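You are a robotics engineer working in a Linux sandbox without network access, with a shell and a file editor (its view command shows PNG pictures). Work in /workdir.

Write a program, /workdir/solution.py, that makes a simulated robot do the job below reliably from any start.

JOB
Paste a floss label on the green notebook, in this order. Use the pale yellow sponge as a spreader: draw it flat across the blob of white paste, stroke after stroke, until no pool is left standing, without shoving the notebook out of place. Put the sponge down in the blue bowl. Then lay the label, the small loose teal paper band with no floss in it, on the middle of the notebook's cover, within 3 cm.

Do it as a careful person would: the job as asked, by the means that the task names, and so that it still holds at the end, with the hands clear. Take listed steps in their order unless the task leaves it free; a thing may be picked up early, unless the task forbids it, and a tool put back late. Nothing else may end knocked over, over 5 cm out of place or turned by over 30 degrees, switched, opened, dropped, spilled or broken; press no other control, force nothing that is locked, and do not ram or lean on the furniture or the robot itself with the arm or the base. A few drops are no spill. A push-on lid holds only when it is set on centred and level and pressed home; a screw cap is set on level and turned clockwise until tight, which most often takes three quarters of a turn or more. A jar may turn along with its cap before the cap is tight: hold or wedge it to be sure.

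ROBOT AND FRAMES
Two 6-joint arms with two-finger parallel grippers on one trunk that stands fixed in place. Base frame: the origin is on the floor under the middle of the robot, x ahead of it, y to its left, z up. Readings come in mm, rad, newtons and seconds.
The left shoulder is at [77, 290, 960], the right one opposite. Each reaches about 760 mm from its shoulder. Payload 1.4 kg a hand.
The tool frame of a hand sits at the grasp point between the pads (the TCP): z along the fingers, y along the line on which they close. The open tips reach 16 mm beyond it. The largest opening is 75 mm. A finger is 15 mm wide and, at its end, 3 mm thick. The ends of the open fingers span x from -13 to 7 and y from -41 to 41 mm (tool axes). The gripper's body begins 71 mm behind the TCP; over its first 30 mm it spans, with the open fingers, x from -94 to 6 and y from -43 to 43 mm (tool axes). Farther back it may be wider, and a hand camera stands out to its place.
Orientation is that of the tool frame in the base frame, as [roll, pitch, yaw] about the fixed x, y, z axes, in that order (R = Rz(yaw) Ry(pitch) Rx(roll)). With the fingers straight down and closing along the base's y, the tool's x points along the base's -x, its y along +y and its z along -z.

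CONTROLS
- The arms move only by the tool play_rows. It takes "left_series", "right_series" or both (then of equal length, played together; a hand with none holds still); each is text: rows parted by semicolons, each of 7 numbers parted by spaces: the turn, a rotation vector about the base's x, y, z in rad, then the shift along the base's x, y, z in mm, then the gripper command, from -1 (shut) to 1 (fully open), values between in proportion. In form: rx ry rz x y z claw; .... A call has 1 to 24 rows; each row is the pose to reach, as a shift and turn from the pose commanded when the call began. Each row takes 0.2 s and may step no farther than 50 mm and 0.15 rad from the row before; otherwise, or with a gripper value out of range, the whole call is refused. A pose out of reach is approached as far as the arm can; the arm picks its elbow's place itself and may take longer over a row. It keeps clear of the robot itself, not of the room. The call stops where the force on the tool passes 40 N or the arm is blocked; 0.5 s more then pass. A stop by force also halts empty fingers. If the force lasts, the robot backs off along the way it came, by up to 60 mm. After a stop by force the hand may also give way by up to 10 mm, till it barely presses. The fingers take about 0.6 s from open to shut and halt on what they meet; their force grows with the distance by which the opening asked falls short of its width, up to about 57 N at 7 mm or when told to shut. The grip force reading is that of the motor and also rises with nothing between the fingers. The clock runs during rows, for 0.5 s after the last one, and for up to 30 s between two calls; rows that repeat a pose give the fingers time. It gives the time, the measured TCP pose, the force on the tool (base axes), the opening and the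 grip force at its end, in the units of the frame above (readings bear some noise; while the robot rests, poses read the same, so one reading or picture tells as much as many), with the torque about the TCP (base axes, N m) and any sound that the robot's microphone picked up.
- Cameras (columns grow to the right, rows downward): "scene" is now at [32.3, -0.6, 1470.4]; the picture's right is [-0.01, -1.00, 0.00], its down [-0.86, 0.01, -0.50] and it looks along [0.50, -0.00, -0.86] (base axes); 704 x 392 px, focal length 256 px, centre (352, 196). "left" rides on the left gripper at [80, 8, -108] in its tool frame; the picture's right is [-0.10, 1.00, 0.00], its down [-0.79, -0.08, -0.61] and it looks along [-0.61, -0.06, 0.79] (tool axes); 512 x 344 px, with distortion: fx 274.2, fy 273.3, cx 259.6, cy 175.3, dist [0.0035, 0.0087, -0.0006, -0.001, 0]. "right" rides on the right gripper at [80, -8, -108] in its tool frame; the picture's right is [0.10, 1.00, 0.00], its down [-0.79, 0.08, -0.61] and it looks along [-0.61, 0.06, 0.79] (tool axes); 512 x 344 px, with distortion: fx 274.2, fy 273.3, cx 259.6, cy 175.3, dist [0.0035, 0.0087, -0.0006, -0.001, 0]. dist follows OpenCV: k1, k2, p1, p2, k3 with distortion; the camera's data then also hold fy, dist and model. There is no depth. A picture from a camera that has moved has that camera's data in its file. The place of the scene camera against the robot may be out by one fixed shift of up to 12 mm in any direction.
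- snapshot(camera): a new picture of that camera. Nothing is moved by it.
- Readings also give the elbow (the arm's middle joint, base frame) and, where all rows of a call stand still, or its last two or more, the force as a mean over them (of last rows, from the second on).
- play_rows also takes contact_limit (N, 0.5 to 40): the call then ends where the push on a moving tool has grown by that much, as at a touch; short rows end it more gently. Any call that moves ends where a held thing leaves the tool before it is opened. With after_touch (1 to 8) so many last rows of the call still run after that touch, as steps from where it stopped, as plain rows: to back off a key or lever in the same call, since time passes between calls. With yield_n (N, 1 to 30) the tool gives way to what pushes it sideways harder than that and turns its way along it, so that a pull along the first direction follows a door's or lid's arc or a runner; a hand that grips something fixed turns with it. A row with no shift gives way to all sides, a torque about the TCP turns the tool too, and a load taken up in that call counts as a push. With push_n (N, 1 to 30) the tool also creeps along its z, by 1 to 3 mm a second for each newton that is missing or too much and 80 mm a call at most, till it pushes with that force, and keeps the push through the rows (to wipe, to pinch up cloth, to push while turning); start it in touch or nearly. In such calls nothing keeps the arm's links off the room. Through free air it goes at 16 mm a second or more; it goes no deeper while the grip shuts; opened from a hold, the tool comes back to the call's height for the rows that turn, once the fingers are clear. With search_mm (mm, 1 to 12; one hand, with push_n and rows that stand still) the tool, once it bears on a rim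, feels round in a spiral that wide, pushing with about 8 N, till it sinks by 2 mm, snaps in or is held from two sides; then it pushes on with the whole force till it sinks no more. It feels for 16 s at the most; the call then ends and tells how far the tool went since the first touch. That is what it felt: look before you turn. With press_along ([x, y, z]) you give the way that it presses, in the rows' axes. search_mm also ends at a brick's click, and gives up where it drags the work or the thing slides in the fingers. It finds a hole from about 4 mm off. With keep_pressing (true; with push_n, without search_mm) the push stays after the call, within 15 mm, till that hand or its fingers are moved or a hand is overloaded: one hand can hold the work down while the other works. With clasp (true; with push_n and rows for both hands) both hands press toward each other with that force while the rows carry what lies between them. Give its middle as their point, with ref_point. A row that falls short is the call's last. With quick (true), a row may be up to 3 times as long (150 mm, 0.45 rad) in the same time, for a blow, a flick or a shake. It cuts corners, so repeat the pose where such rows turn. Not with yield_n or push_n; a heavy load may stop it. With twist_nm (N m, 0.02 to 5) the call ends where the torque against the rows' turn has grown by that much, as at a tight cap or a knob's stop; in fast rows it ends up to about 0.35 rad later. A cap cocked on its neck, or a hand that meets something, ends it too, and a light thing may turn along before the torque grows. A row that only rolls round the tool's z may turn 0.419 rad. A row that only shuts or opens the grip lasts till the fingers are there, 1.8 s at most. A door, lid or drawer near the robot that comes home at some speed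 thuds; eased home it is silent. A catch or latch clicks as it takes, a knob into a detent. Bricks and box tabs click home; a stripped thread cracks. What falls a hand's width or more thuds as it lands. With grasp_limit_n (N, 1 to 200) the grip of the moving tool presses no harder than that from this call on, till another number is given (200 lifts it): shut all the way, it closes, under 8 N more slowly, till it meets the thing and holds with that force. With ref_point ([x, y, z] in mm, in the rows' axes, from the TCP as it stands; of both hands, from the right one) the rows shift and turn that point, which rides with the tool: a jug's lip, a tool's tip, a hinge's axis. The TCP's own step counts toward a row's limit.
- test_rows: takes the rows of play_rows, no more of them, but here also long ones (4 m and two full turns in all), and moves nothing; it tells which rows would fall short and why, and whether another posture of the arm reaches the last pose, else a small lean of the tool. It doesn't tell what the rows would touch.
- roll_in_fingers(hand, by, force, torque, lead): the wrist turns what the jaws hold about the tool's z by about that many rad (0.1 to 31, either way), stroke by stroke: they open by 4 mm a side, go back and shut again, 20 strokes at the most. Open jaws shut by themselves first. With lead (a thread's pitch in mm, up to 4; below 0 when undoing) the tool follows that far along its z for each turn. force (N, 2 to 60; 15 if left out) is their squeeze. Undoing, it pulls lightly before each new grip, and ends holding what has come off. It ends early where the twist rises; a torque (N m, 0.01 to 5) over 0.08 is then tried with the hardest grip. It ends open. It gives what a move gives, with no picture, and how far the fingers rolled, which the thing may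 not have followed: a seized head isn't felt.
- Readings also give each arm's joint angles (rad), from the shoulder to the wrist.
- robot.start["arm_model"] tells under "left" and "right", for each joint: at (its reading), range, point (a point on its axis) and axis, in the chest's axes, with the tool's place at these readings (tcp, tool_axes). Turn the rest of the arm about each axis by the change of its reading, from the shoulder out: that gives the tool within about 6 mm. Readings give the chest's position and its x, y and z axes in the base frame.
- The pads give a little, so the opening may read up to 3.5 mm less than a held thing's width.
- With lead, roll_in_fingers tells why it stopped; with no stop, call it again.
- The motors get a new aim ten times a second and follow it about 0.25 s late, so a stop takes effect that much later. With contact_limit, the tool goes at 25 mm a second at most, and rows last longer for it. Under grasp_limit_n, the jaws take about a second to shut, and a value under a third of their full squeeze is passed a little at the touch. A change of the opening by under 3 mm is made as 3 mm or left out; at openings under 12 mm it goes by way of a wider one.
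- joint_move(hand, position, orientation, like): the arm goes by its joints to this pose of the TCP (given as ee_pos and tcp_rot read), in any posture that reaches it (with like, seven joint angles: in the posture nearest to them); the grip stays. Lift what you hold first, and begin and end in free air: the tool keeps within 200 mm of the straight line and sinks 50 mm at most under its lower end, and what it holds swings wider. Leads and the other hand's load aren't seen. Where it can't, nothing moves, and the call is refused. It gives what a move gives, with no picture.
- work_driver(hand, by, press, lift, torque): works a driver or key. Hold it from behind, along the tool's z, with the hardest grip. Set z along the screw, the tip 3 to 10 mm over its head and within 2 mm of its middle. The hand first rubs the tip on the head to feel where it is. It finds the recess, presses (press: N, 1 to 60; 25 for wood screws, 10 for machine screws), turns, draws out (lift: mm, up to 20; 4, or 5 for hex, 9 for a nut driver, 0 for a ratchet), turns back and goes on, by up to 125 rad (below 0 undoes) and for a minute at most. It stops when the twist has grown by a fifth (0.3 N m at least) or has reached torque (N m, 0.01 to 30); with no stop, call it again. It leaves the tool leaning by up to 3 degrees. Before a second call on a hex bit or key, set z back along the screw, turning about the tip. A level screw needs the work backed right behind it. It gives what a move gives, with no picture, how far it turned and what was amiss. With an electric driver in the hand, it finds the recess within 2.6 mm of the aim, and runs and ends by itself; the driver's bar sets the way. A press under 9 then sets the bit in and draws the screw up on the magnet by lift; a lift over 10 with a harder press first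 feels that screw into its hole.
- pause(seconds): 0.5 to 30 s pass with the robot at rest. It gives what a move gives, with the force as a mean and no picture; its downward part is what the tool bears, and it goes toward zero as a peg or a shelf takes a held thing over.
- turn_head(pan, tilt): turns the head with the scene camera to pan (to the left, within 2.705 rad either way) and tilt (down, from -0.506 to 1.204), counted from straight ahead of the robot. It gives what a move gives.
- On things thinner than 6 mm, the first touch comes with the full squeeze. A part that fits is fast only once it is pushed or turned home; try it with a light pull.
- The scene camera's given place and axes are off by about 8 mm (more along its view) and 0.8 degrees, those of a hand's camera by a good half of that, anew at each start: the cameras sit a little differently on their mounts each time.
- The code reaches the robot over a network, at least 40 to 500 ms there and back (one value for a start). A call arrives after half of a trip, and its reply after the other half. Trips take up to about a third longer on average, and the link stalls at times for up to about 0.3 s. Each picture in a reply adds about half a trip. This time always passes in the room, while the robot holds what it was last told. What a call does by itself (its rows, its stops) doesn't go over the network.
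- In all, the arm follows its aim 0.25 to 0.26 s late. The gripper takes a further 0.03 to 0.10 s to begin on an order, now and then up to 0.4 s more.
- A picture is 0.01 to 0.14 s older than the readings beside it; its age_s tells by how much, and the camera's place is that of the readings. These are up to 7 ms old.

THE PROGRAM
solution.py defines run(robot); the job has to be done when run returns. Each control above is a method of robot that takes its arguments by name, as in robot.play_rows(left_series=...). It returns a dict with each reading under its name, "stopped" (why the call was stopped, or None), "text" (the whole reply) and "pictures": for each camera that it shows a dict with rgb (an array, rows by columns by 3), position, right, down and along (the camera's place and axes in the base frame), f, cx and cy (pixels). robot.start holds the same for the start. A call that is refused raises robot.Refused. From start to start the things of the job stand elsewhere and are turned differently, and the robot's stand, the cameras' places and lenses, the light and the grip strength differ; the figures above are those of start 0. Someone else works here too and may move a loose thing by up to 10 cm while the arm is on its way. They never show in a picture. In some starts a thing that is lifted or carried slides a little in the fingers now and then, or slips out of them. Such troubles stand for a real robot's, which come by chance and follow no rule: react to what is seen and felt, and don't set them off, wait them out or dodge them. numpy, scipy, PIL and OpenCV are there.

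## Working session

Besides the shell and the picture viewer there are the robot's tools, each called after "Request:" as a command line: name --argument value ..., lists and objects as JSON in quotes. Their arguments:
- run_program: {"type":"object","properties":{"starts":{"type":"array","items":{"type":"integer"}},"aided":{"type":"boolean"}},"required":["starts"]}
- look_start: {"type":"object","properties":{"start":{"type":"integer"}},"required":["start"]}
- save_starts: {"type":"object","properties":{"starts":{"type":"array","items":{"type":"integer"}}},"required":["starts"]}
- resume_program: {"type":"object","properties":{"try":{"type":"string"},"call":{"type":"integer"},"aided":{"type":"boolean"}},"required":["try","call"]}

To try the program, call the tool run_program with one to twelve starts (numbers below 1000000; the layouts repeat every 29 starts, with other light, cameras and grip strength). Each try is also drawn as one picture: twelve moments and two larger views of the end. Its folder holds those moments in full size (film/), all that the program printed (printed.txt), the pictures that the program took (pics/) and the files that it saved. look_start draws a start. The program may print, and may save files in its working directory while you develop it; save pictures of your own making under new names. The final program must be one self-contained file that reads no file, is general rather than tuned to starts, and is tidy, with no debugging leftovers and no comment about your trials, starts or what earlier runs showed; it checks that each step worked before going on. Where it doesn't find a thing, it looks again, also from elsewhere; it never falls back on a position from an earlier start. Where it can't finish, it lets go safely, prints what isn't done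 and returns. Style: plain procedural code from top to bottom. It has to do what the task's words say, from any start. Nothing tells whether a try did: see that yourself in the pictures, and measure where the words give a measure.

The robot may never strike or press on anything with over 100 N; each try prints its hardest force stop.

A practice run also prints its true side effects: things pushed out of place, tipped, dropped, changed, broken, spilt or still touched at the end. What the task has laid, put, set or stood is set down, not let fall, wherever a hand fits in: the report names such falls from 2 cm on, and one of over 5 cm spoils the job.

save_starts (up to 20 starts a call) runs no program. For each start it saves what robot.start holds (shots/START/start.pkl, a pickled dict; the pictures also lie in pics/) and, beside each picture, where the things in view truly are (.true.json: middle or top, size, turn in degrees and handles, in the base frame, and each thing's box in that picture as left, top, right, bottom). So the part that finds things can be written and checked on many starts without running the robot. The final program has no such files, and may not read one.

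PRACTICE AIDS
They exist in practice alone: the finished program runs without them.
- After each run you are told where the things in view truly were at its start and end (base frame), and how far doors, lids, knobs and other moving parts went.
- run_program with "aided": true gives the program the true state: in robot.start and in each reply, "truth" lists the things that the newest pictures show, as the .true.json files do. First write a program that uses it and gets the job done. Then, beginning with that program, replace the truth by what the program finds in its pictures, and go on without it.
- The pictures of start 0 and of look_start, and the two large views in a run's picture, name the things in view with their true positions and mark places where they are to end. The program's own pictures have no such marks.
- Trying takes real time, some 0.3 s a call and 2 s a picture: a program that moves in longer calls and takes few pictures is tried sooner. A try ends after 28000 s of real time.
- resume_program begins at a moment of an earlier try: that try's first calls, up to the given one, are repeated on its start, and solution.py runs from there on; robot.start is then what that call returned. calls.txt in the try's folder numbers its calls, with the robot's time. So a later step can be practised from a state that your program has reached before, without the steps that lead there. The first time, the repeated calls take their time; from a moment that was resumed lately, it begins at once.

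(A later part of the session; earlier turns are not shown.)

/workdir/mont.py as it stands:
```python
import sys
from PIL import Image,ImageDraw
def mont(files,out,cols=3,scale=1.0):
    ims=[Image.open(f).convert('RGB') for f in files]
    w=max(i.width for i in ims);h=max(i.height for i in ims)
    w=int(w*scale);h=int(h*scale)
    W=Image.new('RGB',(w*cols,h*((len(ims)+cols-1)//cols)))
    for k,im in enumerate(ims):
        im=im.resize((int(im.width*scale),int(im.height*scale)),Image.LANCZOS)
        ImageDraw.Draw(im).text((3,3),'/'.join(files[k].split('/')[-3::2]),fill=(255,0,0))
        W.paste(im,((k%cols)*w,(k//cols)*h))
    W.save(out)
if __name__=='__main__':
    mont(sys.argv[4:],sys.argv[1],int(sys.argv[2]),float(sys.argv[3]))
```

```bash
cd /workdir; ls; wc -l core.py dev.py; cat core.py
```

```text
ana1.py
chk.py
col.py
core.py
core_v1.py
core_v2.py
crop.py
dev.py
exp3.py
jumps.py
kin.py
lib0.py
lib1.py
mont.py
ov.py
paste.py
paste2.py
pics
rep.py
rf.py
runs
scn.py
scn2.py
shots
show.sh
solution.py
start0
tab.py
tips.py
  758 core.py
   54 dev.py
  812 total
"""Spread the paste with the sponge, put the sponge in the bowl, lay the label on the notebook.

The right hand works the sponge and the left hand the label. The scene camera tells where things
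roughly are, the hand cameras place them against the fingers, and heights are found by touch.
Lengths are in mm and angles in rad. A place is (x, y, yaw of the long side).
"""
import cv2
import numpy as np
from scipy.optimize import minimize
from scipy.spatial.transform import Rotation

TABLE = 760.0
SIZE = {"notebook": (210, 149, 13), "sponge": (70, 46, 28), "label": (26.5, 11.5, 6),
        "bowl": (154, 154, 56)}
COVER = TABLE + SIZE["notebook"][2]
BOWL_FLOOR = TABLE + 5
OVER_RIM = TABLE + SIZE["bowl"][2] + 18
HAND = {"sponge": "right", "label": "left"}
OPENING = {"sponge": 72, "label": 30}
SQUEEZE = {"sponge": 6, "label": 4}
LEEWAY = {"sponge": 18, "label": 6}
HELD_GAP = {"sponge": (18, 52), "label": (3, 20)}
HIDDEN_BY = {"notebook": ("dark", "sponge", "cover"), "bowl": ("dark", "sponge"),
             "sponge": ("dark",), "label": ("dark",)}
SHOULDER = {"left": np.array([60.0, 300.0]), "right": np.array([60.0, -300.0])}
JOINTS = [0, 1, 3, 4, 5, 6]
JOINT_LAG = np.array([3, 13, 10, 8, 6, 4]) / 1000
UP = np.array([0.0, 0.0, 1.0])
TRIES = 6
LOAD_AHEAD = 5                  # the middle of a held thing lies this far beyond the TCP
STROKE_LINES = (0, -12, 10)     # the strokes pass the blob's middle at these distances in turn

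now = {}      # the latest readings
arms = {}     # per hand: commanded pose, gripper command, camera and height corrections, load
places = {}   # where each thing was last seen
job = {}      # what is known of the paste and of the scene camera's offset


# ---------------------------------------------------------------- geometry

def turn(vector):
    return Rotation.from_rotvec(vector).as_matrix()


def towards(angle):
    return np.array([np.cos(angle), np.sin(angle), 0.0])


def wrap(angle, period=np.pi):
    return (angle + period / 2) % period - period / 2


def point(place, z):
    return np.array([place[0], place[1], z])


def apart(a, b):
    return float(np.hypot(a[0] - b[0], a[1] - b[1]))


def bearing(hand, place):
    return float(np.arctan2(place[1] - SHOULDER[hand][1], place[0] - SHOULDER[hand][0]))


def attitude(heading, lean):
    """Fingers down and leaning towards the heading; they close on a level line."""
    return turn([0, 0, heading]) @ turn([0, -lean, 0]) @ np.diag([-1.0, 1.0, -1.0])


def tip_drop(lean):
    """How far the fingertips lie below the TCP."""
    return 16 * np.cos(lean) + 7 * np.sin(lean)


def notebook_distance(place):
    """Distance from the notebook's outline, negative inside it."""
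    book = places["notebook"]
    local = turn([0, 0, -book[2]]) @ (point(place, 0) - point(book, 0))
    return float(np.max(np.abs(local[:2]) - np.array(SIZE["notebook"][:2]) / 2))


def surface(place):
    """Height of what a thing at this place rests on."""
    if "notebook" in places and notebook_distance(place) < 0:
        return COVER
    if "bowl" in places and apart(place, places["bowl"]) < 65:
        return BOWL_FLOOR
    return TABLE


# ---------------------------------------------------------------- kinematics

def forward(hand, q):
    """TCP position, orientation and Jacobian at the joint angles q."""
    model = arms[hand]["model"]
    rot, shift, axes, pivots = np.eye(3), np.zeros(3), [], []
    for angle, j in zip(q, JOINTS):
        axes.append(rot @ model["axis"][j])
        pivots.append(rot @ model["point"][j] + shift)
        step = turn(axes[-1] * (angle - model["at"][j]))
        rot, shift = step @ rot, step @ (shift - pivots[-1]) + pivots[-1]
    tcp = rot @ model["tcp"] + shift
    jacobian = np.vstack([np.cross(axes, tcp - np.array(pivots)).T, np.transpose(axes)])
    return tcp + now["chest position"], rot @ np.transpose(model["tool_axes"]), jacobian


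def inverse(hand, position, rot):
    """Joint angles for a pose, clear of the joints' ends and of a stretched elbow, or None."""
    model = arms[hand]["model"]
    low, high = (np.array(model["range"])[JOINTS] + [0.05, -0.05]).T
    low[2] = 0.45
    q = np.array(model["at"])[JOINTS]
    weight = np.array([1, 1, 1, 200, 200, 200])
    for _ in range(60):
        at, axes, jacobian = forward(hand, q)
        error = weight * np.r_[position - at, Rotation.from_matrix(rot @ axes.T).as_rotvec()]
        if np.linalg.norm(error) < 0.3:
            return q
        a = jacobian * weight[:, None]
        step = np.linalg.solve(a.T @ a + 100 * np.eye(6), a.T @ error)
        q = np.clip(q + step * min(1, 0.4 / np.abs(step).max()), low, high)
    return None


def reachable(hand, place, heading, lean, heights):
    return all(inverse(hand, point(place, z), attitude(heading, lean)) is not None for z in heights)


# ---------------------------------------------------------------- motion

def measured(hand):
    return (np.array(now[hand + "_ee_pos"]),
            Rotation.from_euler("xyz", now[hand + "_tcp_rot"]).as_matrix())


def play(robot, hand, position, rot, step=35, **options):
    """Run the command straight to a pose. False if it was cut short or the load is gone."""
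    arm = arms[hand]
    shift = position - arm["aim"][0]
    spin = Rotation.from_matrix(rot @ arm["aim"][1].T).as_rotvec()
    count = int(np.clip(np.ceil(max(np.linalg.norm(shift) / step, np.linalg.norm(spin) / 0.14)), 1, 23))
    rows = [np.r_[spin * part, shift * part, arm["claw"]]
            for part in np.r_[np.arange(1, count + 1) / count, 1]]
    series = "; ".join(" ".join("%.4f" % value for value in row) for row in rows)
    reply = robot.play_rows(**{hand + "_series": series}, **options)
    now.update(reply)
    whole = not reply["stopped"] and "out of reach" not in reply["text"]
    arm["aim"] = (position, rot) if whole else measured(hand)
    if arm["load"]:
        narrow, wide = HELD_GAP[arm["load"]]
        if not narrow < now[hand + "_finger_gap"] < wide:
            arm["load"] = None
            return False
        if "left the tool" in (reply["stopped"] or ""):   # it has only turned in the fingers
            return play(robot, hand, position, rot, step, **options)
    return whole


def nudge(robot, hand, shift, **options):
    position, rot = arms[hand]["aim"]
    return play(robot, hand, position + shift, rot, **options)


def move(robot, hand, position, rot, **options):
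    """Go to a pose, leading each joint by what its friction will hold it back."""
    q = inverse(hand, position, rot)
    if q is None:
        return False
    way = np.clip((q - np.array(now[hand + "_joint angles"])[JOINTS]) / 0.004, -1, 1)
    return play(robot, hand, *forward(hand, q + JOINT_LAG * way)[:2], **options)


def swing(robot, hand, position, rot):
    """Move the empty hand by its joints through free air."""
    q = inverse(hand, position, rot)
    if q is None:
        return False
    try:
        reply = robot.joint_move(hand=hand, position=position.tolist(),
                                 orientation=Rotation.from_matrix(rot).as_euler("xyz").tolist(),
                                 like=np.insert(q, 2, 0).tolist())
    except robot.Refused:
        return move(robot, hand, position, rot)
    now.update(reply)
    arms[hand]["aim"] = measured(hand) if reply["stopped"] else (position, rot)
    return not reply["stopped"]


def rise(robot, hand, z):
    """Go straight up to about this height, or as near to it as the arm reaches."""
    position, rot = measured(hand)
    for height in np.arange(z, position[2] + 5, -15):
        if inverse(hand, point(position, height), rot) is not None:
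            return move(robot, hand, point(position, height), rot)
    return True


def open_to(robot, hand, gap):
    arms[hand].update(claw=gap / 37.5 - 1, load=None)
    return nudge(robot, hand, np.zeros(3))


def touch_down(robot, hand):
    """Lower the command in small steps until the tool no longer follows it."""
    heights = [measured(hand)[0][2]]
    for _ in range(22):
        if not nudge(robot, hand, -3 * UP):
            return False
        heights.append(measured(hand)[0][2])
        if len(heights) > 3 and heights[-4] - heights[-1] < 3.5:
            return True
    return False


def ease(robot, hand):
    """Take the push off: command the pose at which the tool rests."""
    return play(robot, hand, *measured(hand))


def park(robot, hand):
    """Bring the hand up and out to its own side, clear of the table's view."""
    side = 1.3 if hand == "left" else -1.3
    home = point(SHOULDER[hand], 960) + 270 * towards(side)
    if apart(measured(hand)[0], home) > 30:
        rise(robot, hand, TABLE + 140)
        swing(robot, hand, home, attitude(side, 0.15))


# ---------------------------------------------------------------- seeing

def project(view, points):
    local = (np.asarray(points, float).reshape(-1, 3) - view["at"]) @ view["axes"].T
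    local[:, 2] = np.maximum(local[:, 2], 10)
    return local[:, :2] / local[:, 2:] * view["focal"] + view["centre"]


def rays(view, pixels):
    flat = (np.asarray(pixels, float).reshape(-1, 2) - view["centre"]) / view["focal"]
    return np.c_[flat, np.ones(len(flat))] @ view["axes"]


def at_height(view, pixels, z):
    ray = rays(view, pixels)
    return view["at"] + ray * ((z - view["at"][2]) / np.minimum(ray[:, 2:], -1e-3))


def sort_colours(view, rgb):
    """Add masks of the things' colours, judged against the table top in the same picture."""
    logs = np.log(cv2.GaussianBlur(rgb.astype(np.float32), (0, 0), 0.8) + 8)
    tint = np.dstack([logs[..., 0] - logs[..., 1], logs[..., 2] - logs[..., 1], logs[..., 1]])
    rows, columns = np.mgrid[0:rgb.shape[0]:4, 0:rgb.shape[1]:4].reshape(2, -1)
    x, y, _ = at_height(view, np.c_[columns, rows], TABLE).T
    sample = tint[rows, columns]
    sample = sample[(x > 250) & (x < 950) & (y > -500) & (y < 650) & (np.abs(sample[:, 0]) < 0.17)]
    if len(sample) > 50:
        tint -= np.median(sample[sample[:, 2] > np.percentile(sample[:, 2], 85) - 0.3], axis=0)
    red, blue, light = np.moveaxis(tint, 2, 0)
    cool = blue - 0.74 * red
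    dark = (light < -0.85) & (red > -0.2)
    view["redness"] = red
    view["masks"] = {
        "dark": dark,
        "sponge": (blue < -0.075) & (red > 0.4 * blue) & (red < -0.6 * blue) & ~dark,
        "notebook": (red < -0.17) & (cool < 0.2) & (blue < -0.02),
        "label": (red < -0.17) & (cool > 0.2) & (blue < -0.45 * red),
        "bowl": (red < -0.08) & (blue > 0.06) & (blue > -0.45 * red) & (light > -0.7),
        "cover": red < -0.13,   # the notebook with the glare on it
        "white": (np.abs(red) < 0.1) & (blue > -0.075) & ~dark}


def align_with_fingers(view, hand):
    """Learn from the two fingertips in the picture how the camera sits on its mount."""
    position, rot = measured(hand)
    dark = cv2.morphologyEx(view["masks"]["dark"].astype(np.uint8), cv2.MORPH_OPEN, np.ones((3, 3)))
    parts = cv2.connectedComponents(dark)[1]
    half = now[hand + "_finger_gap"] / 2 + 1.8
    rows, targets = [], []
    for side in (-1, 1):
        tip = position + rot @ [5.5, side * half, 16]
        u, v = np.round(project(view, tip)[0]).astype(int)
        window = parts[v - 40:v + 60, u - 26:u + 27]
        ys, xs = np.nonzero(np.isin(window, window[-1][window[-1] > 0]))
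        if len(ys) == 0 or ys.min() == 0:
            return
        ray = rays(view, [xs[ys <= ys.min() + 2].mean() + u - 26, ys.min() + v - 40])[0]
        across = np.eye(3) - np.outer(ray, ray) / (ray @ ray)
        rows.append(across)
        targets.append(across @ (tip - view["at"]))
    shift, misfit = np.linalg.lstsq(np.vstack(rows), np.concatenate(targets), rcond=None)[:2]
    if misfit.sum() < 2 and np.linalg.norm(shift) < 22:
        arms[hand]["mounts"].append(rot.T @ shift)


def look(robot, camera):
    """Take a picture and return its corrected camera with the colour masks."""
    picture = robot.snapshot(camera=camera)["pictures"][camera]
    view = {"at": np.array(picture["position"], float),
            "axes": np.array([picture["right"], picture["down"], picture["along"]]),
            "focal": np.array([picture["f"], picture.get("fy", picture["f"])]),
            "centre": np.array([picture["cx"], picture["cy"]])}
    rgb = np.ascontiguousarray(picture["rgb"], np.uint8)
    if "dist" in picture:
        matrix = np.vstack([np.c_[np.diag(view["focal"]), view["centre"]], UP])
        rgb = cv2.undistort(rgb, matrix, np.array(picture["dist"], float))
    sort_colours(view, rgb)
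    if camera == "scene":
        view["at"][:2] += job["offset"]
        return view
    arm = arms[camera]
    if now[camera + "_finger_gap"] > 73.5:
        align_with_fingers(view, camera)
    if arm["mounts"]:
        view["at"] += measured(camera)[1] @ np.median(arm["mounts"], axis=0)
    view["at"][2] -= arm["lift"]
    return view


def body(name, place, base):
    """Points whose hull is the thing's visible shape."""
    length, width, height = SIZE[name]
    if name == "bowl":
        local = [length / 2 * towards(a) + height * UP for a in np.arange(0, 6.28, 0.262)]
    elif name == "label":
        local = [(i * length / 2, np.cos(a) * width / 2, (1 + np.sin(a)) * height / 2)
                 for i in (-1, 1) for a in np.arange(0, 6.28, 0.786)]
    else:
        local = [(i * length / 2, j * width / 2, z) for i in (-1, 1) for j in (-1, 1)
                 for z in ((height,) if name == "notebook" else (0, height))]
    return np.array(local) @ turn([0, 0, place[2]]).T + point(place, base)


def silhouette(view, name, place, base):
    pixels = project(view, body(name, place, base))
    spokes = pixels - pixels.mean(axis=0)
    pixels -= 0.9 * spokes / np.linalg.norm(spokes, axis=1, keepdims=True)   # the drawn edge's own width
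    hull = cv2.convexHull(np.int32(np.round(pixels * 16)))
    canvas = np.zeros(view["masks"]["dark"].shape, np.uint8)
    return cv2.fillConvexPoly(canvas, hull, 255, cv2.LINE_AA, 4)


def lies_free(view, place, base):
    """True if bare table or cover shows all round this place, as it doesn't round a band on floss."""
    grid = square(place, 34, 2)
    ring = np.abs(np.linalg.norm(grid - place[:2], axis=2) - 28) < 6
    bare = top_view(view, view["masks"]["white"] | view["masks"]["cover"], grid, base, 1)[ring].mean()
    return bare > 0.55 and bare + top_view(view, view["masks"]["dark"], grid, base)[ring].mean() > 0.85


def find(view, name, near=None, within=np.inf):
    """Fit the thing's shape to the patches of its colour; its place, or None."""
    mask = view["masks"][name]
    hidden = np.any([view["masks"][other] for other in HIDDEN_BY[name]], axis=0) & ~mask
    weight = np.where(mask, 1, np.where(hidden, 0, -1)).astype(np.float32) / 255
< truncated lines 387-444 >
...f all(name in places for name in needed):
            break
    return all(name in places for name in needed)


def track(view, name, within):
    """Find a thing anew from a hand. A small change is an error of the cameras and holds for all things."""
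    seen = find(view, name, places[name], within)
    if seen is None:
        return False
    change = np.r_[seen[:2] - places[name][:2], 0]
    if np.linalg.norm(change) < 40:
        job["offset"] = job["offset"] + change[:2]
        for other in places:
            places[other] = places[other] + change
    places[name] = seen
    return True


# ---------------------------------------------------------------- picking and placing

def working_lean(hand, least):
    """The lean, from the given one up, with which the hand reaches the notebook's middle."""
    heading = bearing(hand, places["notebook"])
    beyond = point(places["notebook"], 0) + 25 * towards(heading)
    for lean in np.radians(np.arange(least, 50, 5)):
        if reachable(hand, beyond, heading, lean, (COVER + 20, COVER + 75)):
            return lean
    return np.radians(50)


def choose_grasp(hand, place, leans):
    """Heading and lean for taking a thing across its width, as squarely as the arm can."""
    radial = bearing(hand, place)
    skew = wrap(place[2] - radial)
    for give in np.radians([0, 10, 20, 35, 60]):
        heading = radial + np.sign(skew) * max(0, abs(skew) - give)
        for lean in leans:
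            if reachable(hand, place, heading, lean, (TABLE + 5, TABLE + 85)):
                return heading, lean
    return None


def look_from_above(robot, hand, place):
    """Swing the empty hand to where its camera looks down on a place; the view, or None."""
    heading = bearing(hand, place)
    for lean, back in ((15, 45), (25, 80), (35, 150)):
        eye = point(place, TABLE + 130) - back * towards(heading)
        if swing(robot, hand, eye, attitude(heading, np.radians(lean))) and open_to(robot, hand, 75):
            return look(robot, hand)
    return None


def feel_beside(robot, name, rot, floor):
    """Lower the open fingers on both sides of a thing until they touch what it lies on."""
    hand, place = HAND[name], places[name]
    arms[hand]["claw"] = OPENING[name] / 37.5 - 1
    return (move(robot, hand, point(place, floor + SIZE[name][2] + 12), rot)
            and move(robot, hand, point(place, floor + 7), rot, step=15) and touch_down(robot, hand))


def take(robot, name, leans):
    """Close in on a thing by sight, feel the surface beside it, grip it and lift it.

    It is looked at again at every stage, since it may be moved while the hand is on its way.
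    """
    hand, arm = HAND[name], arms[HAND[name]]
    for _ in range(6):
        planned = places[name]
        grasp = choose_grasp(hand, planned, leans)
        if grasp is None:
            return False
        heading, lean = grasp
        rot, base = attitude(heading, lean), surface(planned)
        floor = base + tip_drop(lean) + arm["lift"]
        if not (move(robot, hand, point(planned, floor + SIZE[name][2] + 22), rot)
                and track(look(robot, hand), name, 130)):
            return False
        aimed = places[name]
        if apart(aimed, planned) > 8 or abs(wrap(aimed[2] - planned[2])) > 0.2:
            continue
        if not feel_beside(robot, name, rot, floor):
            return False
        touched = measured(hand)[0]
        raised = touched[2] - base - tip_drop(lean)
        if raised < 11:
            arm["lift"] = raised
        elif name == "label" or raised > 22:
            return False
        if track(look(robot, hand), name, 50) and apart(places[name], touched) < LEEWAY[name]:
            break
        rise(robot, hand, touched[2] + SIZE[name][2] + 22)
    else:
        return False
    if name == "sponge":   # gripped a little higher, so that it stands out below the fingertips
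        middle = (aimed + places[name]) / 2
        move(robot, hand, point(middle, touched[2] + (8 if raised < 11 else 3)), rot)
    else:
        ease(robot, hand)
    arm.update(claw=-1, load=name, lean=lean, firm=raised < 11)
    if not nudge(robot, hand, np.zeros(3), grasp_limit_n=SQUEEZE[name]):
        return False
    position = measured(hand)[0]
    arm.update(hang=position[2] - base, origin=(position + LOAD_AHEAD * towards(heading), base, heading))
    return rise(robot, hand, (OVER_RIM if base == BOWL_FLOOR else COVER + 22) + arm["hang"])


def approach(robot, name):
    """Bring the hand over a thing and find it again from there."""
    view = look_from_above(robot, HAND[name], places[name])
    return view is not None and track(view, name, 170)


def carry(robot, hand, place, z, heading, **options):
    """Bring the underside of the held thing, level, to this place and height."""
    arm = arms[hand]
    return move(robot, hand, point(place, z + arm["hang"]) - LOAD_AHEAD * towards(heading),
                attitude(heading, arm["lean"]), **options)


def sight(robot, hand, name, z, viewpoints):
    """Carry the load over a thing and find that anew; the view, or None.

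    The viewpoints are tried in turn. Each is given as (beyond, to the left of) the thing.
    """
    for viewpoint in viewpoints:
        for _ in range(3):
            place = places[name]
            heading = bearing(hand, place)
            eye = point(place, 0) + turn([0, 0, heading])[:, :2] @ viewpoint
            if not (arms[hand]["load"] and carry(robot, hand, eye, z, heading)):
                break
            view = look(robot, hand)
            seen = find(view, name, place, 200)
            if seen is None:
                break
            places[name] = seen
            if apart(seen, place) < 25:
                return view
    return None


def release(robot, hand):
    """Let go of the thing where it rests and draw the fingers up out of the way."""
    ease(robot, hand)
    open_to(robot, hand, 62 if hand == HAND["sponge"] else 26)
    position, rot = measured(hand)
    move(robot, hand, position + 35 * UP, rot, step=12)


def set_down(robot, hand, place, z, heading):
    """Lower the held thing onto the surface at height z and let go once it rests."""
    if not (carry(robot, hand, place, z + 7, heading, step=15) and touch_down(robot, hand)):
        return False
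    release(robot, hand)
    return True


def let_go(robot, hand):
    """Put whatever the hand still holds back where it was taken from, and open the hand."""
    arm = arms[hand]
    if arm["load"]:
        place, base, heading = arm["origin"]
        z = OVER_RIM if arm["load"] == "sponge" else COVER + 22
        rise(robot, hand, z + arm["hang"])
        if arm["load"] and carry(robot, hand, place, z, heading) and set_down(robot, hand, place, base, heading):
            return
    if arm["load"]:
        touch_down(robot, hand)
    release(robot, hand)


# ---------------------------------------------------------------- the sponge

def camera_clears_bowl(place, heading):
    return apart(point(place, 0) - 125 * towards(heading), places["bowl"]) > SIZE["bowl"][0] / 2 + 45


def free_spot(near, lean):
    """The nearest bare part of the table where the sponge can be taken with the working lean."""
    view, grid = job["overview"], square(near, 300, 5)
    bare = top_view(view, view["masks"]["white"] | view["masks"]["sponge"], grid, TABLE) > 0.5
    bare = cv2.medianBlur(bare.astype(np.uint8), 5)
    spots = grid[cv2.distanceTransform(bare, cv2.DIST_L2, 5) * 5 > 55]
    for spot in sorted(spots, key=lambda s: apart(s, near)):
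        heading = bearing("right", spot)
        if (notebook_distance(spot) > 65 and apart(spot, places["bowl"]) > 150
                and camera_clears_bowl(spot, heading)
                and reachable("right", spot, heading, lean, (TABLE + 5, TABLE + 85))):
            return spot
    return near[:2]


def fetch_sponge(robot):
    """End up holding the sponge flat, its length pointing away from the shoulder.

    The notebook is only reached with the fingers leaning outwards. A sponge that lies askew for
    that grip is first taken from above, turned and put down again.
    """
    if arms["right"]["load"]:
        return True
    if not (survey(robot, "notebook", "bowl", "sponge") and approach(robot, "sponge")):
        return False
    lean = working_lean("right", 35)
    for _ in range(3):
        place = places["sponge"]
        skew = wrap(place[2] - bearing("right", place))
        handy = abs(skew) < 0.6 and (surface(place) == BOWL_FLOOR
                                     or camera_clears_bowl(place, bearing("right", place) + skew))
        if not take(robot, "sponge", lean + np.radians([0, 6, 12]) if handy else np.radians([12, 22, 32, 42])):
            return False
        if handy and arms["right"]["firm"]:
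            return True
        spot = free_spot(places["sponge"], lean)
        heading = bearing("right", spot)
        if not (carry(robot, "right", spot, COVER + 18, heading) and set_down(robot, "right", spot, TABLE, heading)):
            return False
        places["sponge"] = np.r_[spot, heading]
    return False


def find_paste(view):
    """The points of the cover with a standing pool and those with specks; None if it can't be seen."""
    book, masks = places["notebook"], view["masks"]
    grid = square(book, 90, 1)
    white = np.uint8(top_view(view, masks["white"], grid, COVER + 1) > 0.5)
    pool = cv2.morphologyEx(white, cv2.MORPH_OPEN, np.ones((7, 7))) > 0   # wider than the lettering
    if "blob" not in job:
        inner = np.abs((grid - book[:2]) @ turn([0, 0, book[2]])[:2, :2]) < np.array(SIZE["notebook"][:2]) / 2 - 25
        count, parts, stats, _ = cv2.connectedComponentsWithStats(np.uint8(pool & inner.all(axis=2)))
        if count < 2 or stats[1:, cv2.CC_STAT_AREA].max() < 300:
            return None
        blob = grid[parts == 1 + np.argmax(stats[1:, cv2.CC_STAT_AREA])]
        job.update(blob=blob.mean(axis=0) - book[:2], blob_radius=np.sqrt(len(blob) / np.pi))
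    disc = np.linalg.norm(grid - book[:2] - job["blob"], axis=2) < job["blob_radius"] + 7
    hidden = np.uint8(top_view(view, masks["dark"] | masks["sponge"], grid, COVER + 1, 1) > 0.5)
    if hidden[disc].mean() > 0.3:
        return None
    redness = cv2.GaussianBlur(top_view(view, view["redness"], grid, COVER + 1), (0, 0), 0.8)
    specks = cv2.morphologyEx(redness, cv2.MORPH_TOPHAT, np.ones((11, 11))) > 0.11
    return grid[pool & disc], grid[specks & disc]


def stroke(robot, target, side):
    """Draw the sponge, lightly pressed, sideways across the target."""
    heading = bearing("right", target)
    across = side * towards(heading + np.pi / 2)
    start = point(target, 0) - 48 * across
    return (carry(robot, "right", start, COVER + 25, heading)
            and carry(robot, "right", start, COVER + 6, heading, step=15)
            and touch_down(robot, "right")
            and nudge(robot, "right", 104 * across, step=7)
            and rise(robot, "right", COVER + arms["right"]["hang"] + 25))


def spread_paste(robot):
    """Stroke along every line once, then at whatever paste still shows."""
    if not fetch_sponge(robot):
        return False
    for _ in range(10):
        view = sight(robot, "right", "notebook", COVER + 36, [(-15, -62), (-60, 62)])
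        paste = None if view is None else find_paste(view)
        if paste is None:
            return False
        pool, specks = paste
        count = job["strokes"]
        target = point(places["notebook"][:2] + job["blob"], 0)
        if count < len(STROKE_LINES):
            target += STROKE_LINES[count] * towards(bearing("right", target))
        elif len(pool):
            target = pool.mean(axis=0)
        elif len(specks) > 2 and count < 7:   # a mark that outlasts so many strokes is no paste
            target = specks.mean(axis=0)
        else:
            return True
        if not stroke(robot, target, (-1) ** count):
            return False
        job["strokes"] += 1
    return False


def stow_sponge(robot):
    if not (fetch_sponge(robot) and rise(robot, "right", OVER_RIM + arms["right"]["hang"])
            and sight(robot, "right", "bowl", OVER_RIM + 10, [(-25, 0), (50, 0), (-70, 70)])):
        return False
    bowl = places["bowl"]
    heading = bearing("right", bowl)
    if not (carry(robot, "right", bowl, OVER_RIM - 12, heading)
            and set_down(robot, "right", bowl, BOWL_FLOOR + 3, heading)):
        return False
    return survey(robot, "bowl", "sponge") and apart(places["sponge"], places["bowl"]) < 45


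# ---------------------------------------------------------------- the label

def locate_label(robot):
    """Find the notebook and the label; where the scene camera misses the label, the left hand looks."""
    if survey(robot, "notebook", "label"):
        return True
    if "notebook" in places:
        for spot in (places["notebook"], (480, 230), (480, 400), (340, 300)):
            view = look_from_above(robot, "left", spot)
            if view is not None and (seen := find(view, "label")) is not None:
                places["label"] = seen
                track(view, "notebook", 60)
                places["label"] = seen
                park(robot, "left")
                return True
    return False


def lay_label(robot):
    if not (locate_label(robot) and approach(robot, "label")
            and take(robot, "label", working_lean("left", 25) + np.radians([0, 8, 16]))
            and sight(robot, "left", "notebook", COVER + 28, [(-80, 0), (-10, 0)])):
        return False
    aim = places["notebook"][:2] - job["miss"]
    heading = bearing("left", aim)
    if not (carry(robot, "left", aim, COVER + 20, heading) and set_down(robot, "left", aim, COVER, heading)
            and locate_label(robot)):
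        return False
    miss = (places["label"] - places["notebook"])[:2]
    if np.linalg.norm(miss) < 45:
        job["miss"] = job["miss"] + miss
    return np.linalg.norm(miss) < 20


# ---------------------------------------------------------------- the job

def run(robot):
    now.update(robot.start)
    for hand in ("left", "right"):
        arms[hand] = {"model": robot.start["arm_model"][hand], "aim": measured(hand), "claw": 1,
                      "load": None, "mounts": [], "lift": 0.0}
    job.update(offset=np.zeros(2), miss=np.zeros(2), strokes=0)
    steps = [(spread_paste, "right", "spreading the paste"),
             (stow_sponge, "right", "putting the sponge in the bowl"),
             (lay_label, "left", "laying the label on the notebook")]
    for number, (step, hand, _) in enumerate(steps):
        for _ in range(TRIES):
            if step(robot):
                break
            let_go(robot, hand)
        else:
            park(robot, hand)
            print("Not done: " + "; ".join(text for _, _, text in steps[number:]) + ".")
            return
    print("Done: the paste is spread, the sponge is in the bowl and the label is on the notebook.")
```

```bash
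cd /workdir; cat dev.py; ls runs; cat show.sh; cat rep.py
```

```text
# ======== development wrapper
import pickle as _pk, time as _tm, traceback as _tb
_LOG=[]; _TRUTH={}; _OUT=[]; _print=print
def print(*a): _OUT.append(' '.join(str(x) for x in a))
_NAMES={'dabbing sponge':'sponge','empty skein band':'label','pattern notebook':'notebook','water bowl':'bowl'}
def _f(v):
    if isinstance(v,dict): return '<>'
    if isinstance(v,np.ndarray): return '[R]' if v.ndim>1 else '['+' '.join('%.2f'%x if abs(x)<7 else '%.0f'%x for x in v)+']'
    if isinstance(v,(tuple,list)): return '('+', '.join(_f(x) for x in v)+')'
    if isinstance(v,(float,np.floating)): return '%.2f'%v
    return str(v)
_N=[0]
class _Proxy:
    def __init__(s,r): s.r=r; s.start=r.start; s.Refused=r.Refused
    def __getattr__(s,n):
        def call(**kw):
            try: r=getattr(s.r,n)(**kw)
            except s.r.Refused as e:
                print('   REFUSED',n,e); raise
            _N[0]+=1
            if n=='snapshot':
                _TRUTH.clear()
                for t in r.get('truth',[]):
                    if t['name'] in _NAMES and 'centre' in t: _TRUTH[_NAMES[t['name']]]=t
                _LOG.append((_N[0],kw['camera'],r['pictures'][kw['camera']],{k:v for k,v in now.items() if k not in('pictures','truth','arm_model')},dict(_TRUTH),{h:{k:(list(v) if k=='mounts' else v) for k,v in a.items() if k!='model'} for h,a in arms.items()},dict(places),{k:v for k,v in job.items() if k!='overview'}))
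                print('  #%d snap%d %s'%(_N[0],len(_LOG)-1,kw['camera']))
            elif n in('play_rows','joint_move'):
                h=kw.get('hand') or ('left' if 'left_series' in kw else 'right')
                x=[k+':'+str(v) for k,v in r.items() if 'reach' in k or 'sound' in k or 'hear' in k]
                print('    #%d %s t%.0f %s F%s gap %.1f/%.1f %s %s'%(_N[0],n[:4],r['t'],r[h+'_ee_pos'],r[h+'_wrist_force'],r[h+'_finger_gap'],r[h+'_gripper_force'],('STOPPED '+r['stopped']) if r['stopped'] else '',x or ''))
            return r
        return call
def _trace(n):
    f=globals()[n]
    def g(*a,**k):
        r=f(*a,**k); s=''
        if n=='find' and a[1] in _TRUTH and r is not None:
            t=_TRUTH[a[1]]; s=' err '+_f(r[:2]-t['centre'][:2])+' z%d'%t['centre'][2]
        if n=='find_paste' and r is not None:
            print('find_paste',len(r[0]),len(r[1]),_f(job['blob']),_f(job['blob_radius'])); return r
        if n=='move': s=' err '+_f(np.round(measured(a[1])[0]-a[2],1))
        if n=='take': s=' lift %.1f mounts %s offset %s'%(arms[HAND[a[1]]]['lift'],_f(arms[HAND[a[1]]]['mounts']),_f(job['offset']))
        print(('      ' if n=='move' else '')+n,*[_f(x) for x in a if not isinstance(x,(_Proxy,dict))],'->',_f(r),s)
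        return r
    globals()[n]=g
for _n in 'find move touch_down take choose_grasp set_down let_go free_spot fetch_sponge find_paste stroke spread_paste stow_sponge lay_label survey approach sight locate_label'.split(): _trace(_n)
_run=run
def run(robot):
    try: _run(_Proxy(robot))
    finally:
        _pk.dump(_LOG,open('log.pkl','wb')); open('trace.txt','w').write('\n'.join(_OUT)+'\n')
        _print(' | '.join([l[:70] for l in _OUT if (l.endswith('-> False ') or '-> False  lift' in l or 'STOPPED' in l or l.startswith(('Done','Not done','free_spot')))][:14]), 'strokes',job.get('strokes'))
002_start1
003_start0
004_start0
005_start0
006_start0
007_start0
008_start0
009_start0
010_start0
011_start0
012_start1
012_start10
012_start2
012_start3
012_start4
012_start5
012_start6
012_start7
012_start8
012_start9
013_start11
013_start12
013_start13
013_start14
013_start15
013_start16
013_start17
013_start18
013_start19
013_start6
#!/bin/bash
# usage: show.sh rundir skip count cols scale
python3 mont.py /tmp/a.png ${4:-3} ${5:-1} $(ls $1/pics/*.png | tail -n +$(($2+1)) | head -$3)
"""offline replay helpers"""
import pickle, numpy as np, cv2, importlib, sys
import core
from PIL import Image
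class Fake:
    def __init__(s,pic,cam): s.pic=pic; s.cam=cam
    def snapshot(s,camera): return {'pictures':{camera:s.pic}}
_model=pickle.load(open('shots/0/start.pkl','rb'))['arm_model']
def load(run): return pickle.load(open(run+'/log.pkl','rb'))
def view_of(entry):
    n,cam,pic,now,truth,arms,places,job=entry
    core.now.clear(); core.now.update(now); core.places.clear(); core.places.update(places)
    core.job.clear(); core.job.update(job)
    for h,a in arms.items(): core.arms[h]=dict(a,model=_model[h],mounts=list(a['mounts']))
    return core.look(Fake(pic,cam),cam)
COL={'dark':(40,40,40),'sponge':(255,230,0),'notebook':(0,160,0),'label':(0,255,255),'bowl':(0,0,255),'white':(255,255,255)}
def maskimg(view):
    im=np.full(view['masks']['dark'].shape+(3,),(255,0,255),np.uint8)//2
    for k,c in COL.items():
        if k in view['masks']: im[view['masks'][k]]=c
    return im
if __name__=='__main__':
    L=load(sys.argv[1]); rows=[]
    for i in map(int,sys.argv[2:]):
        v=view_of(L[i]); r=np.hstack([np.array(L[i][2]['rgb'],np.uint8),maskimg(v)]); rows.append(r)
    w=max(r.shape[1] for r in rows)
    Image.fromarray(np.vstack([np.pad(r,((0,0),(0,w-r.shape[1]),(0,0))) for r in rows])).save('/tmp/a.png')
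```

```bash
cd /workdir; sed -n 305,385p core.py
```

```text
    sort_colours(view, rgb)
    if camera == "scene":
        view["at"][:2] += job["offset"]
        return view
    arm = arms[camera]
    if now[camera + "_finger_gap"] > 73.5:
        align_with_fingers(view, camera)
    if arm["mounts"]:
        view["at"] += measured(camera)[1] @ np.median(arm["mounts"], axis=0)
    view["at"][2] -= arm["lift"]
    return view


def body(name, place, base):
    """Points whose hull is the thing's visible shape."""
    length, width, height = SIZE[name]
    if name == "bowl":
        local = [length / 2 * towards(a) + height * UP for a in np.arange(0, 6.28, 0.262)]
    elif name == "label":
        local = [(i * length / 2, np.cos(a) * width / 2, (1 + np.sin(a)) * height / 2)
                 for i in (-1, 1) for a in np.arange(0, 6.28, 0.786)]
    else:
        local = [(i * length / 2, j * width / 2, z) for i in (-1, 1) for j in (-1, 1)
                 for z in ((height,) if name == "notebook" else (0, height))]
    return np.array(local) @ turn([0, 0, place[2]]).T + point(place, base)


def silhouette(view, name, place, base):
    pixels = project(view, body(name, place, base))
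    spokes = pixels - pixels.mean(axis=0)
    pixels -= 0.9 * spokes / np.linalg.norm(spokes, axis=1, keepdims=True)   # the drawn edge's own width
    hull = cv2.convexHull(np.int32(np.round(pixels * 16)))
    canvas = np.zeros(view["masks"]["dark"].shape, np.uint8)
    return cv2.fillConvexPoly(canvas, hull, 255, cv2.LINE_AA, 4)


def lies_free(view, place, base):
    """True if bare table or cover shows all round this place, as it doesn't round a band on floss."""
    grid = square(place, 34, 2)
    ring = np.abs(np.linalg.norm(grid - place[:2], axis=2) - 28) < 6
    bare = top_view(view, view["masks"]["white"] | view["masks"]["cover"], grid, base, 1)[ring].mean()
    return bare > 0.55 and bare + top_view(view, view["masks"]["dark"], grid, base)[ring].mean() > 0.85


def find(view, name, near=None, within=np.inf):
    """Fit the thing's shape to the patches of its colour; its place, or None."""
    mask = view["masks"][name]
    hidden = np.any([view["masks"][other] for other in HIDDEN_BY[name]], axis=0) & ~mask
    weight = np.where(mask, 1, np.where(hidden, 0, -1)).astype(np.float32) / 255
    count, parts, stats, middles = cv2.connectedComponentsWithStats(mask.astype(np.uint8))
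    best, best_quality = None, 0.3 if name == "label" else 0.5
    for index in np.flatnonzero(stats[1:, cv2.CC_STAT_AREA] >= 8) + 1:
        guess = at_height(view, middles[index], TABLE + SIZE[name][2] / 2)[0]
        if guess[0] < 200 or apart(guess, SHOULDER[HAND.get(name, "right")]) > 760:
            continue
        if near is not None and apart(guess, near) > within:
            continue
        base = surface(guess) if name in HAND else TABLE
        area = silhouette(view, name, [*guess[:2], 0], base).sum() / 255
        if not 0.1 * area < stats[index, cv2.CC_STAT_AREA] < 2.5 * area:
            continue
        if name == "label" and not lies_free(view, guess, base):
            continue

        def misfit(place):
            return -float(np.vdot(silhouette(view, name, place, base), weight))

        starts = sorted(([*guess[:2], yaw] for yaw in np.arange(12) * np.pi / 12), key=misfit)
        steps = np.vstack([np.zeros(3), np.diag([SIZE[name][1] / 4, SIZE[name][1] / 4, 0.25])])
        place = min((minimize(misfit, start, method="Nelder-Mead",
                              options={"initial_simplex": start + steps, "maxfev": 120})
                     for start in np.array(starts[:3])), key=lambda result: result.fun).x
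        inside = silhouette(view, name, place, base) > 127
        quality = (inside & mask).sum() / max(1, ((inside & ~hidden) | (parts == index)).sum())
        quality *= min(1, 3 * (inside & mask).sum() / max(1, inside.sum()))
        if quality > best_quality:
            best, best_quality = place, quality
    return best


def square(middle, half, cell):
```

```bash
cd /workdir; ls runs/013_start16; grep -n "approach label" runs/013_start16/trace.txt | head; awk '/stow_sponge/{f=1} f' runs/013_start16/trace.txt | head -70 | cut -c1-220
```

```text
calls.txt
film
film.png
log.pkl
pics
printed.txt
solution.py
trace.txt
147:approach label -> True 
stow_sponge -> True 
  #70 snap10 scene
find notebook -> [539 52 1.57]  err [-0.94 1.51] z766
find bowl -> [566 -397 1.45] 
find sponge -> [570 -403 -0.15]  err [2.40 -2.72] z779
find label -> [414 327 2.24]  err [-2.35 3.46] z763
survey notebook label -> True 
locate_label -> True 
    #71 join t99 [371.3, 324.9, 894.2] F[0.3, 0.4, 1.7] gap 74.9/0.1  
    #72 play t100 [371.2, 324.6, 894.2] F[-0.8, -0.4, 1.1] gap 74.9/0.1  
  #73 snap11 left
find label [414 327 2.24] 170 -> [426 323 2.03]  err [10 -0.86] z763
approach label -> True 
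choose_grasp left [426 323 2.03] [0.44 0.58 0.72] -> (-1.12, 0.44) 
    #74 play t103 [429.3, 324.4, 805.1] F[-3.4, -2.0, 0.8] gap 74.9/0.1  
      move left [426 323 805] [R] -> True  err [3.40 1.30 -0.40]
  #75 snap12 left
find label [426 323 2.03] 130 -> [418 324 1.99]  err [2.39 0.36] z763
    #76 play t106 [418.1, 324.6, 794.7] F[0.4, -0.6, 0.6] gap 30.4/0.0  
      move left [418 324 795] [R] -> True  err [-0.30 0.20 -0.80]
    #77 play t107 [416.2, 323.8, 782.8] F[-0.2, 0.3, 2.3] gap 30.4/0.0  
      move left [418 324 784] [R] -> True  err [-2.20 -0.60 -1.70]
    #78 play t108 [416.9, 323.7, 780.1] F[-1.2, -0.8, 1.7] gap 30.4/0.1  
    #79 play t109 [416.9, 323.6, 779.8] F[0.0, -0.2, 4.3] gap 30.4/0.1  
    #80 play t110 [417.2, 323.5, 779.6] F[-1.0, -0.5, 6.2] gap 30.4/0.1  
touch_down left -> True 
  #81 snap13 left
find label [418 324 1.99] 50 -> [416 327 1.98]  err [-0.24 3.33] z763
    #82 play t112 [417.2, 323.8, 780.3] F[-0.5, -0.4, 1.0] gap 30.4/0.0  
    #83 play t114 [416.9, 323.4, 780.9] F[-1.5, -0.7, 1.5] gap 0.0/39.0  ['heard:thud, thud']
take label [0.44 0.58 0.72] -> False  lift 2.1 mounts ([1.51 -3.90 4.82], [1.85 -2.78 4.92]) offset [-3.05 -1.54]
lay_label -> False 
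    #84 play t116 [416.8, 323.7, 781.0] F[0.0, -0.1, 0.6] gap 0.0/39.9  
    #85 play t117 [416.9, 323.6, 781.0] F[0.1, -0.6, 0.6] gap 26.1/0.1  
    #86 play t119 [416.8, 323.1, 816.8] F[0.1, -0.5, -3.5] gap 26.1/0.1  
      move left [417 324 816] [R] -> True  err [-0.10 -0.50 0.80]
let_go left -> None 
    #87 play t120 [416.6, 322.9, 900.5] F[-1.0, -0.7, -2.7] gap 26.1/0.0  
      move left [417 323 900] [R] -> True  err [-0.20 -0.20 0.50]
    #88 join t122 [134.3, 563.1, 959.2] F[0.6, 4.4, 1.6] gap 26.1/0.1  
  #89 snap14 scene
find notebook -> [541 51 1.57]  err [0.98 1.24] z766
find bowl -> [567 -396 2.24] 
find sponge -> [573 -403 2.97]  err [4.97 -2.98] z779
find label -> None 
  #91 snap15 scene
find label -> None 
  #93 snap16 scene
find label -> None 
  #95 snap17 scene
find label -> None 
survey notebook label -> False 
    #96 join t131 [502.3, 69.4, 896.0] F[-1.6, 0.5, -0.1] gap 26.1/0.1  
    #97 play t133 [502.4, 69.3, 894.8] F[3.8, -1.8, 1.8] gap 74.9/0.1  
  #98 snap18 left
find label -> None 
    #99 join t135 [436.2, 236.4, 886.4] F[6.0, -1.9, 0.2] gap 74.9/0.1  
    #100 play t136 [436.1, 236.5, 886.3] F[4.8, -1.8, 0.2] gap 74.9/0.0  
  #101 snap19 left
find label -> None 
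    #102 join t137 [434.9, 390.8, 889.6] F[-2.2, 0.0, -1.2] gap 74.9/0.0  
    #103 play t139 [434.8, 391.3, 889.6] F[-2.2, -0.2, -0.9] gap 74.9/0.0  
  #104 snap20 left
find label -> None 
    #105 join t140 [295.5, 300.4, 889.3] F[5.0, 0.6, 1.4] gap 74.9/0.1  
    #106 play t142 [295.4, 300.4, 889.2] F[3.8, 0.3, 0.4] gap 74.9/0.1  
  #107 snap21 left
find label -> None 
locate_label -> False 
lay_label -> False 
```

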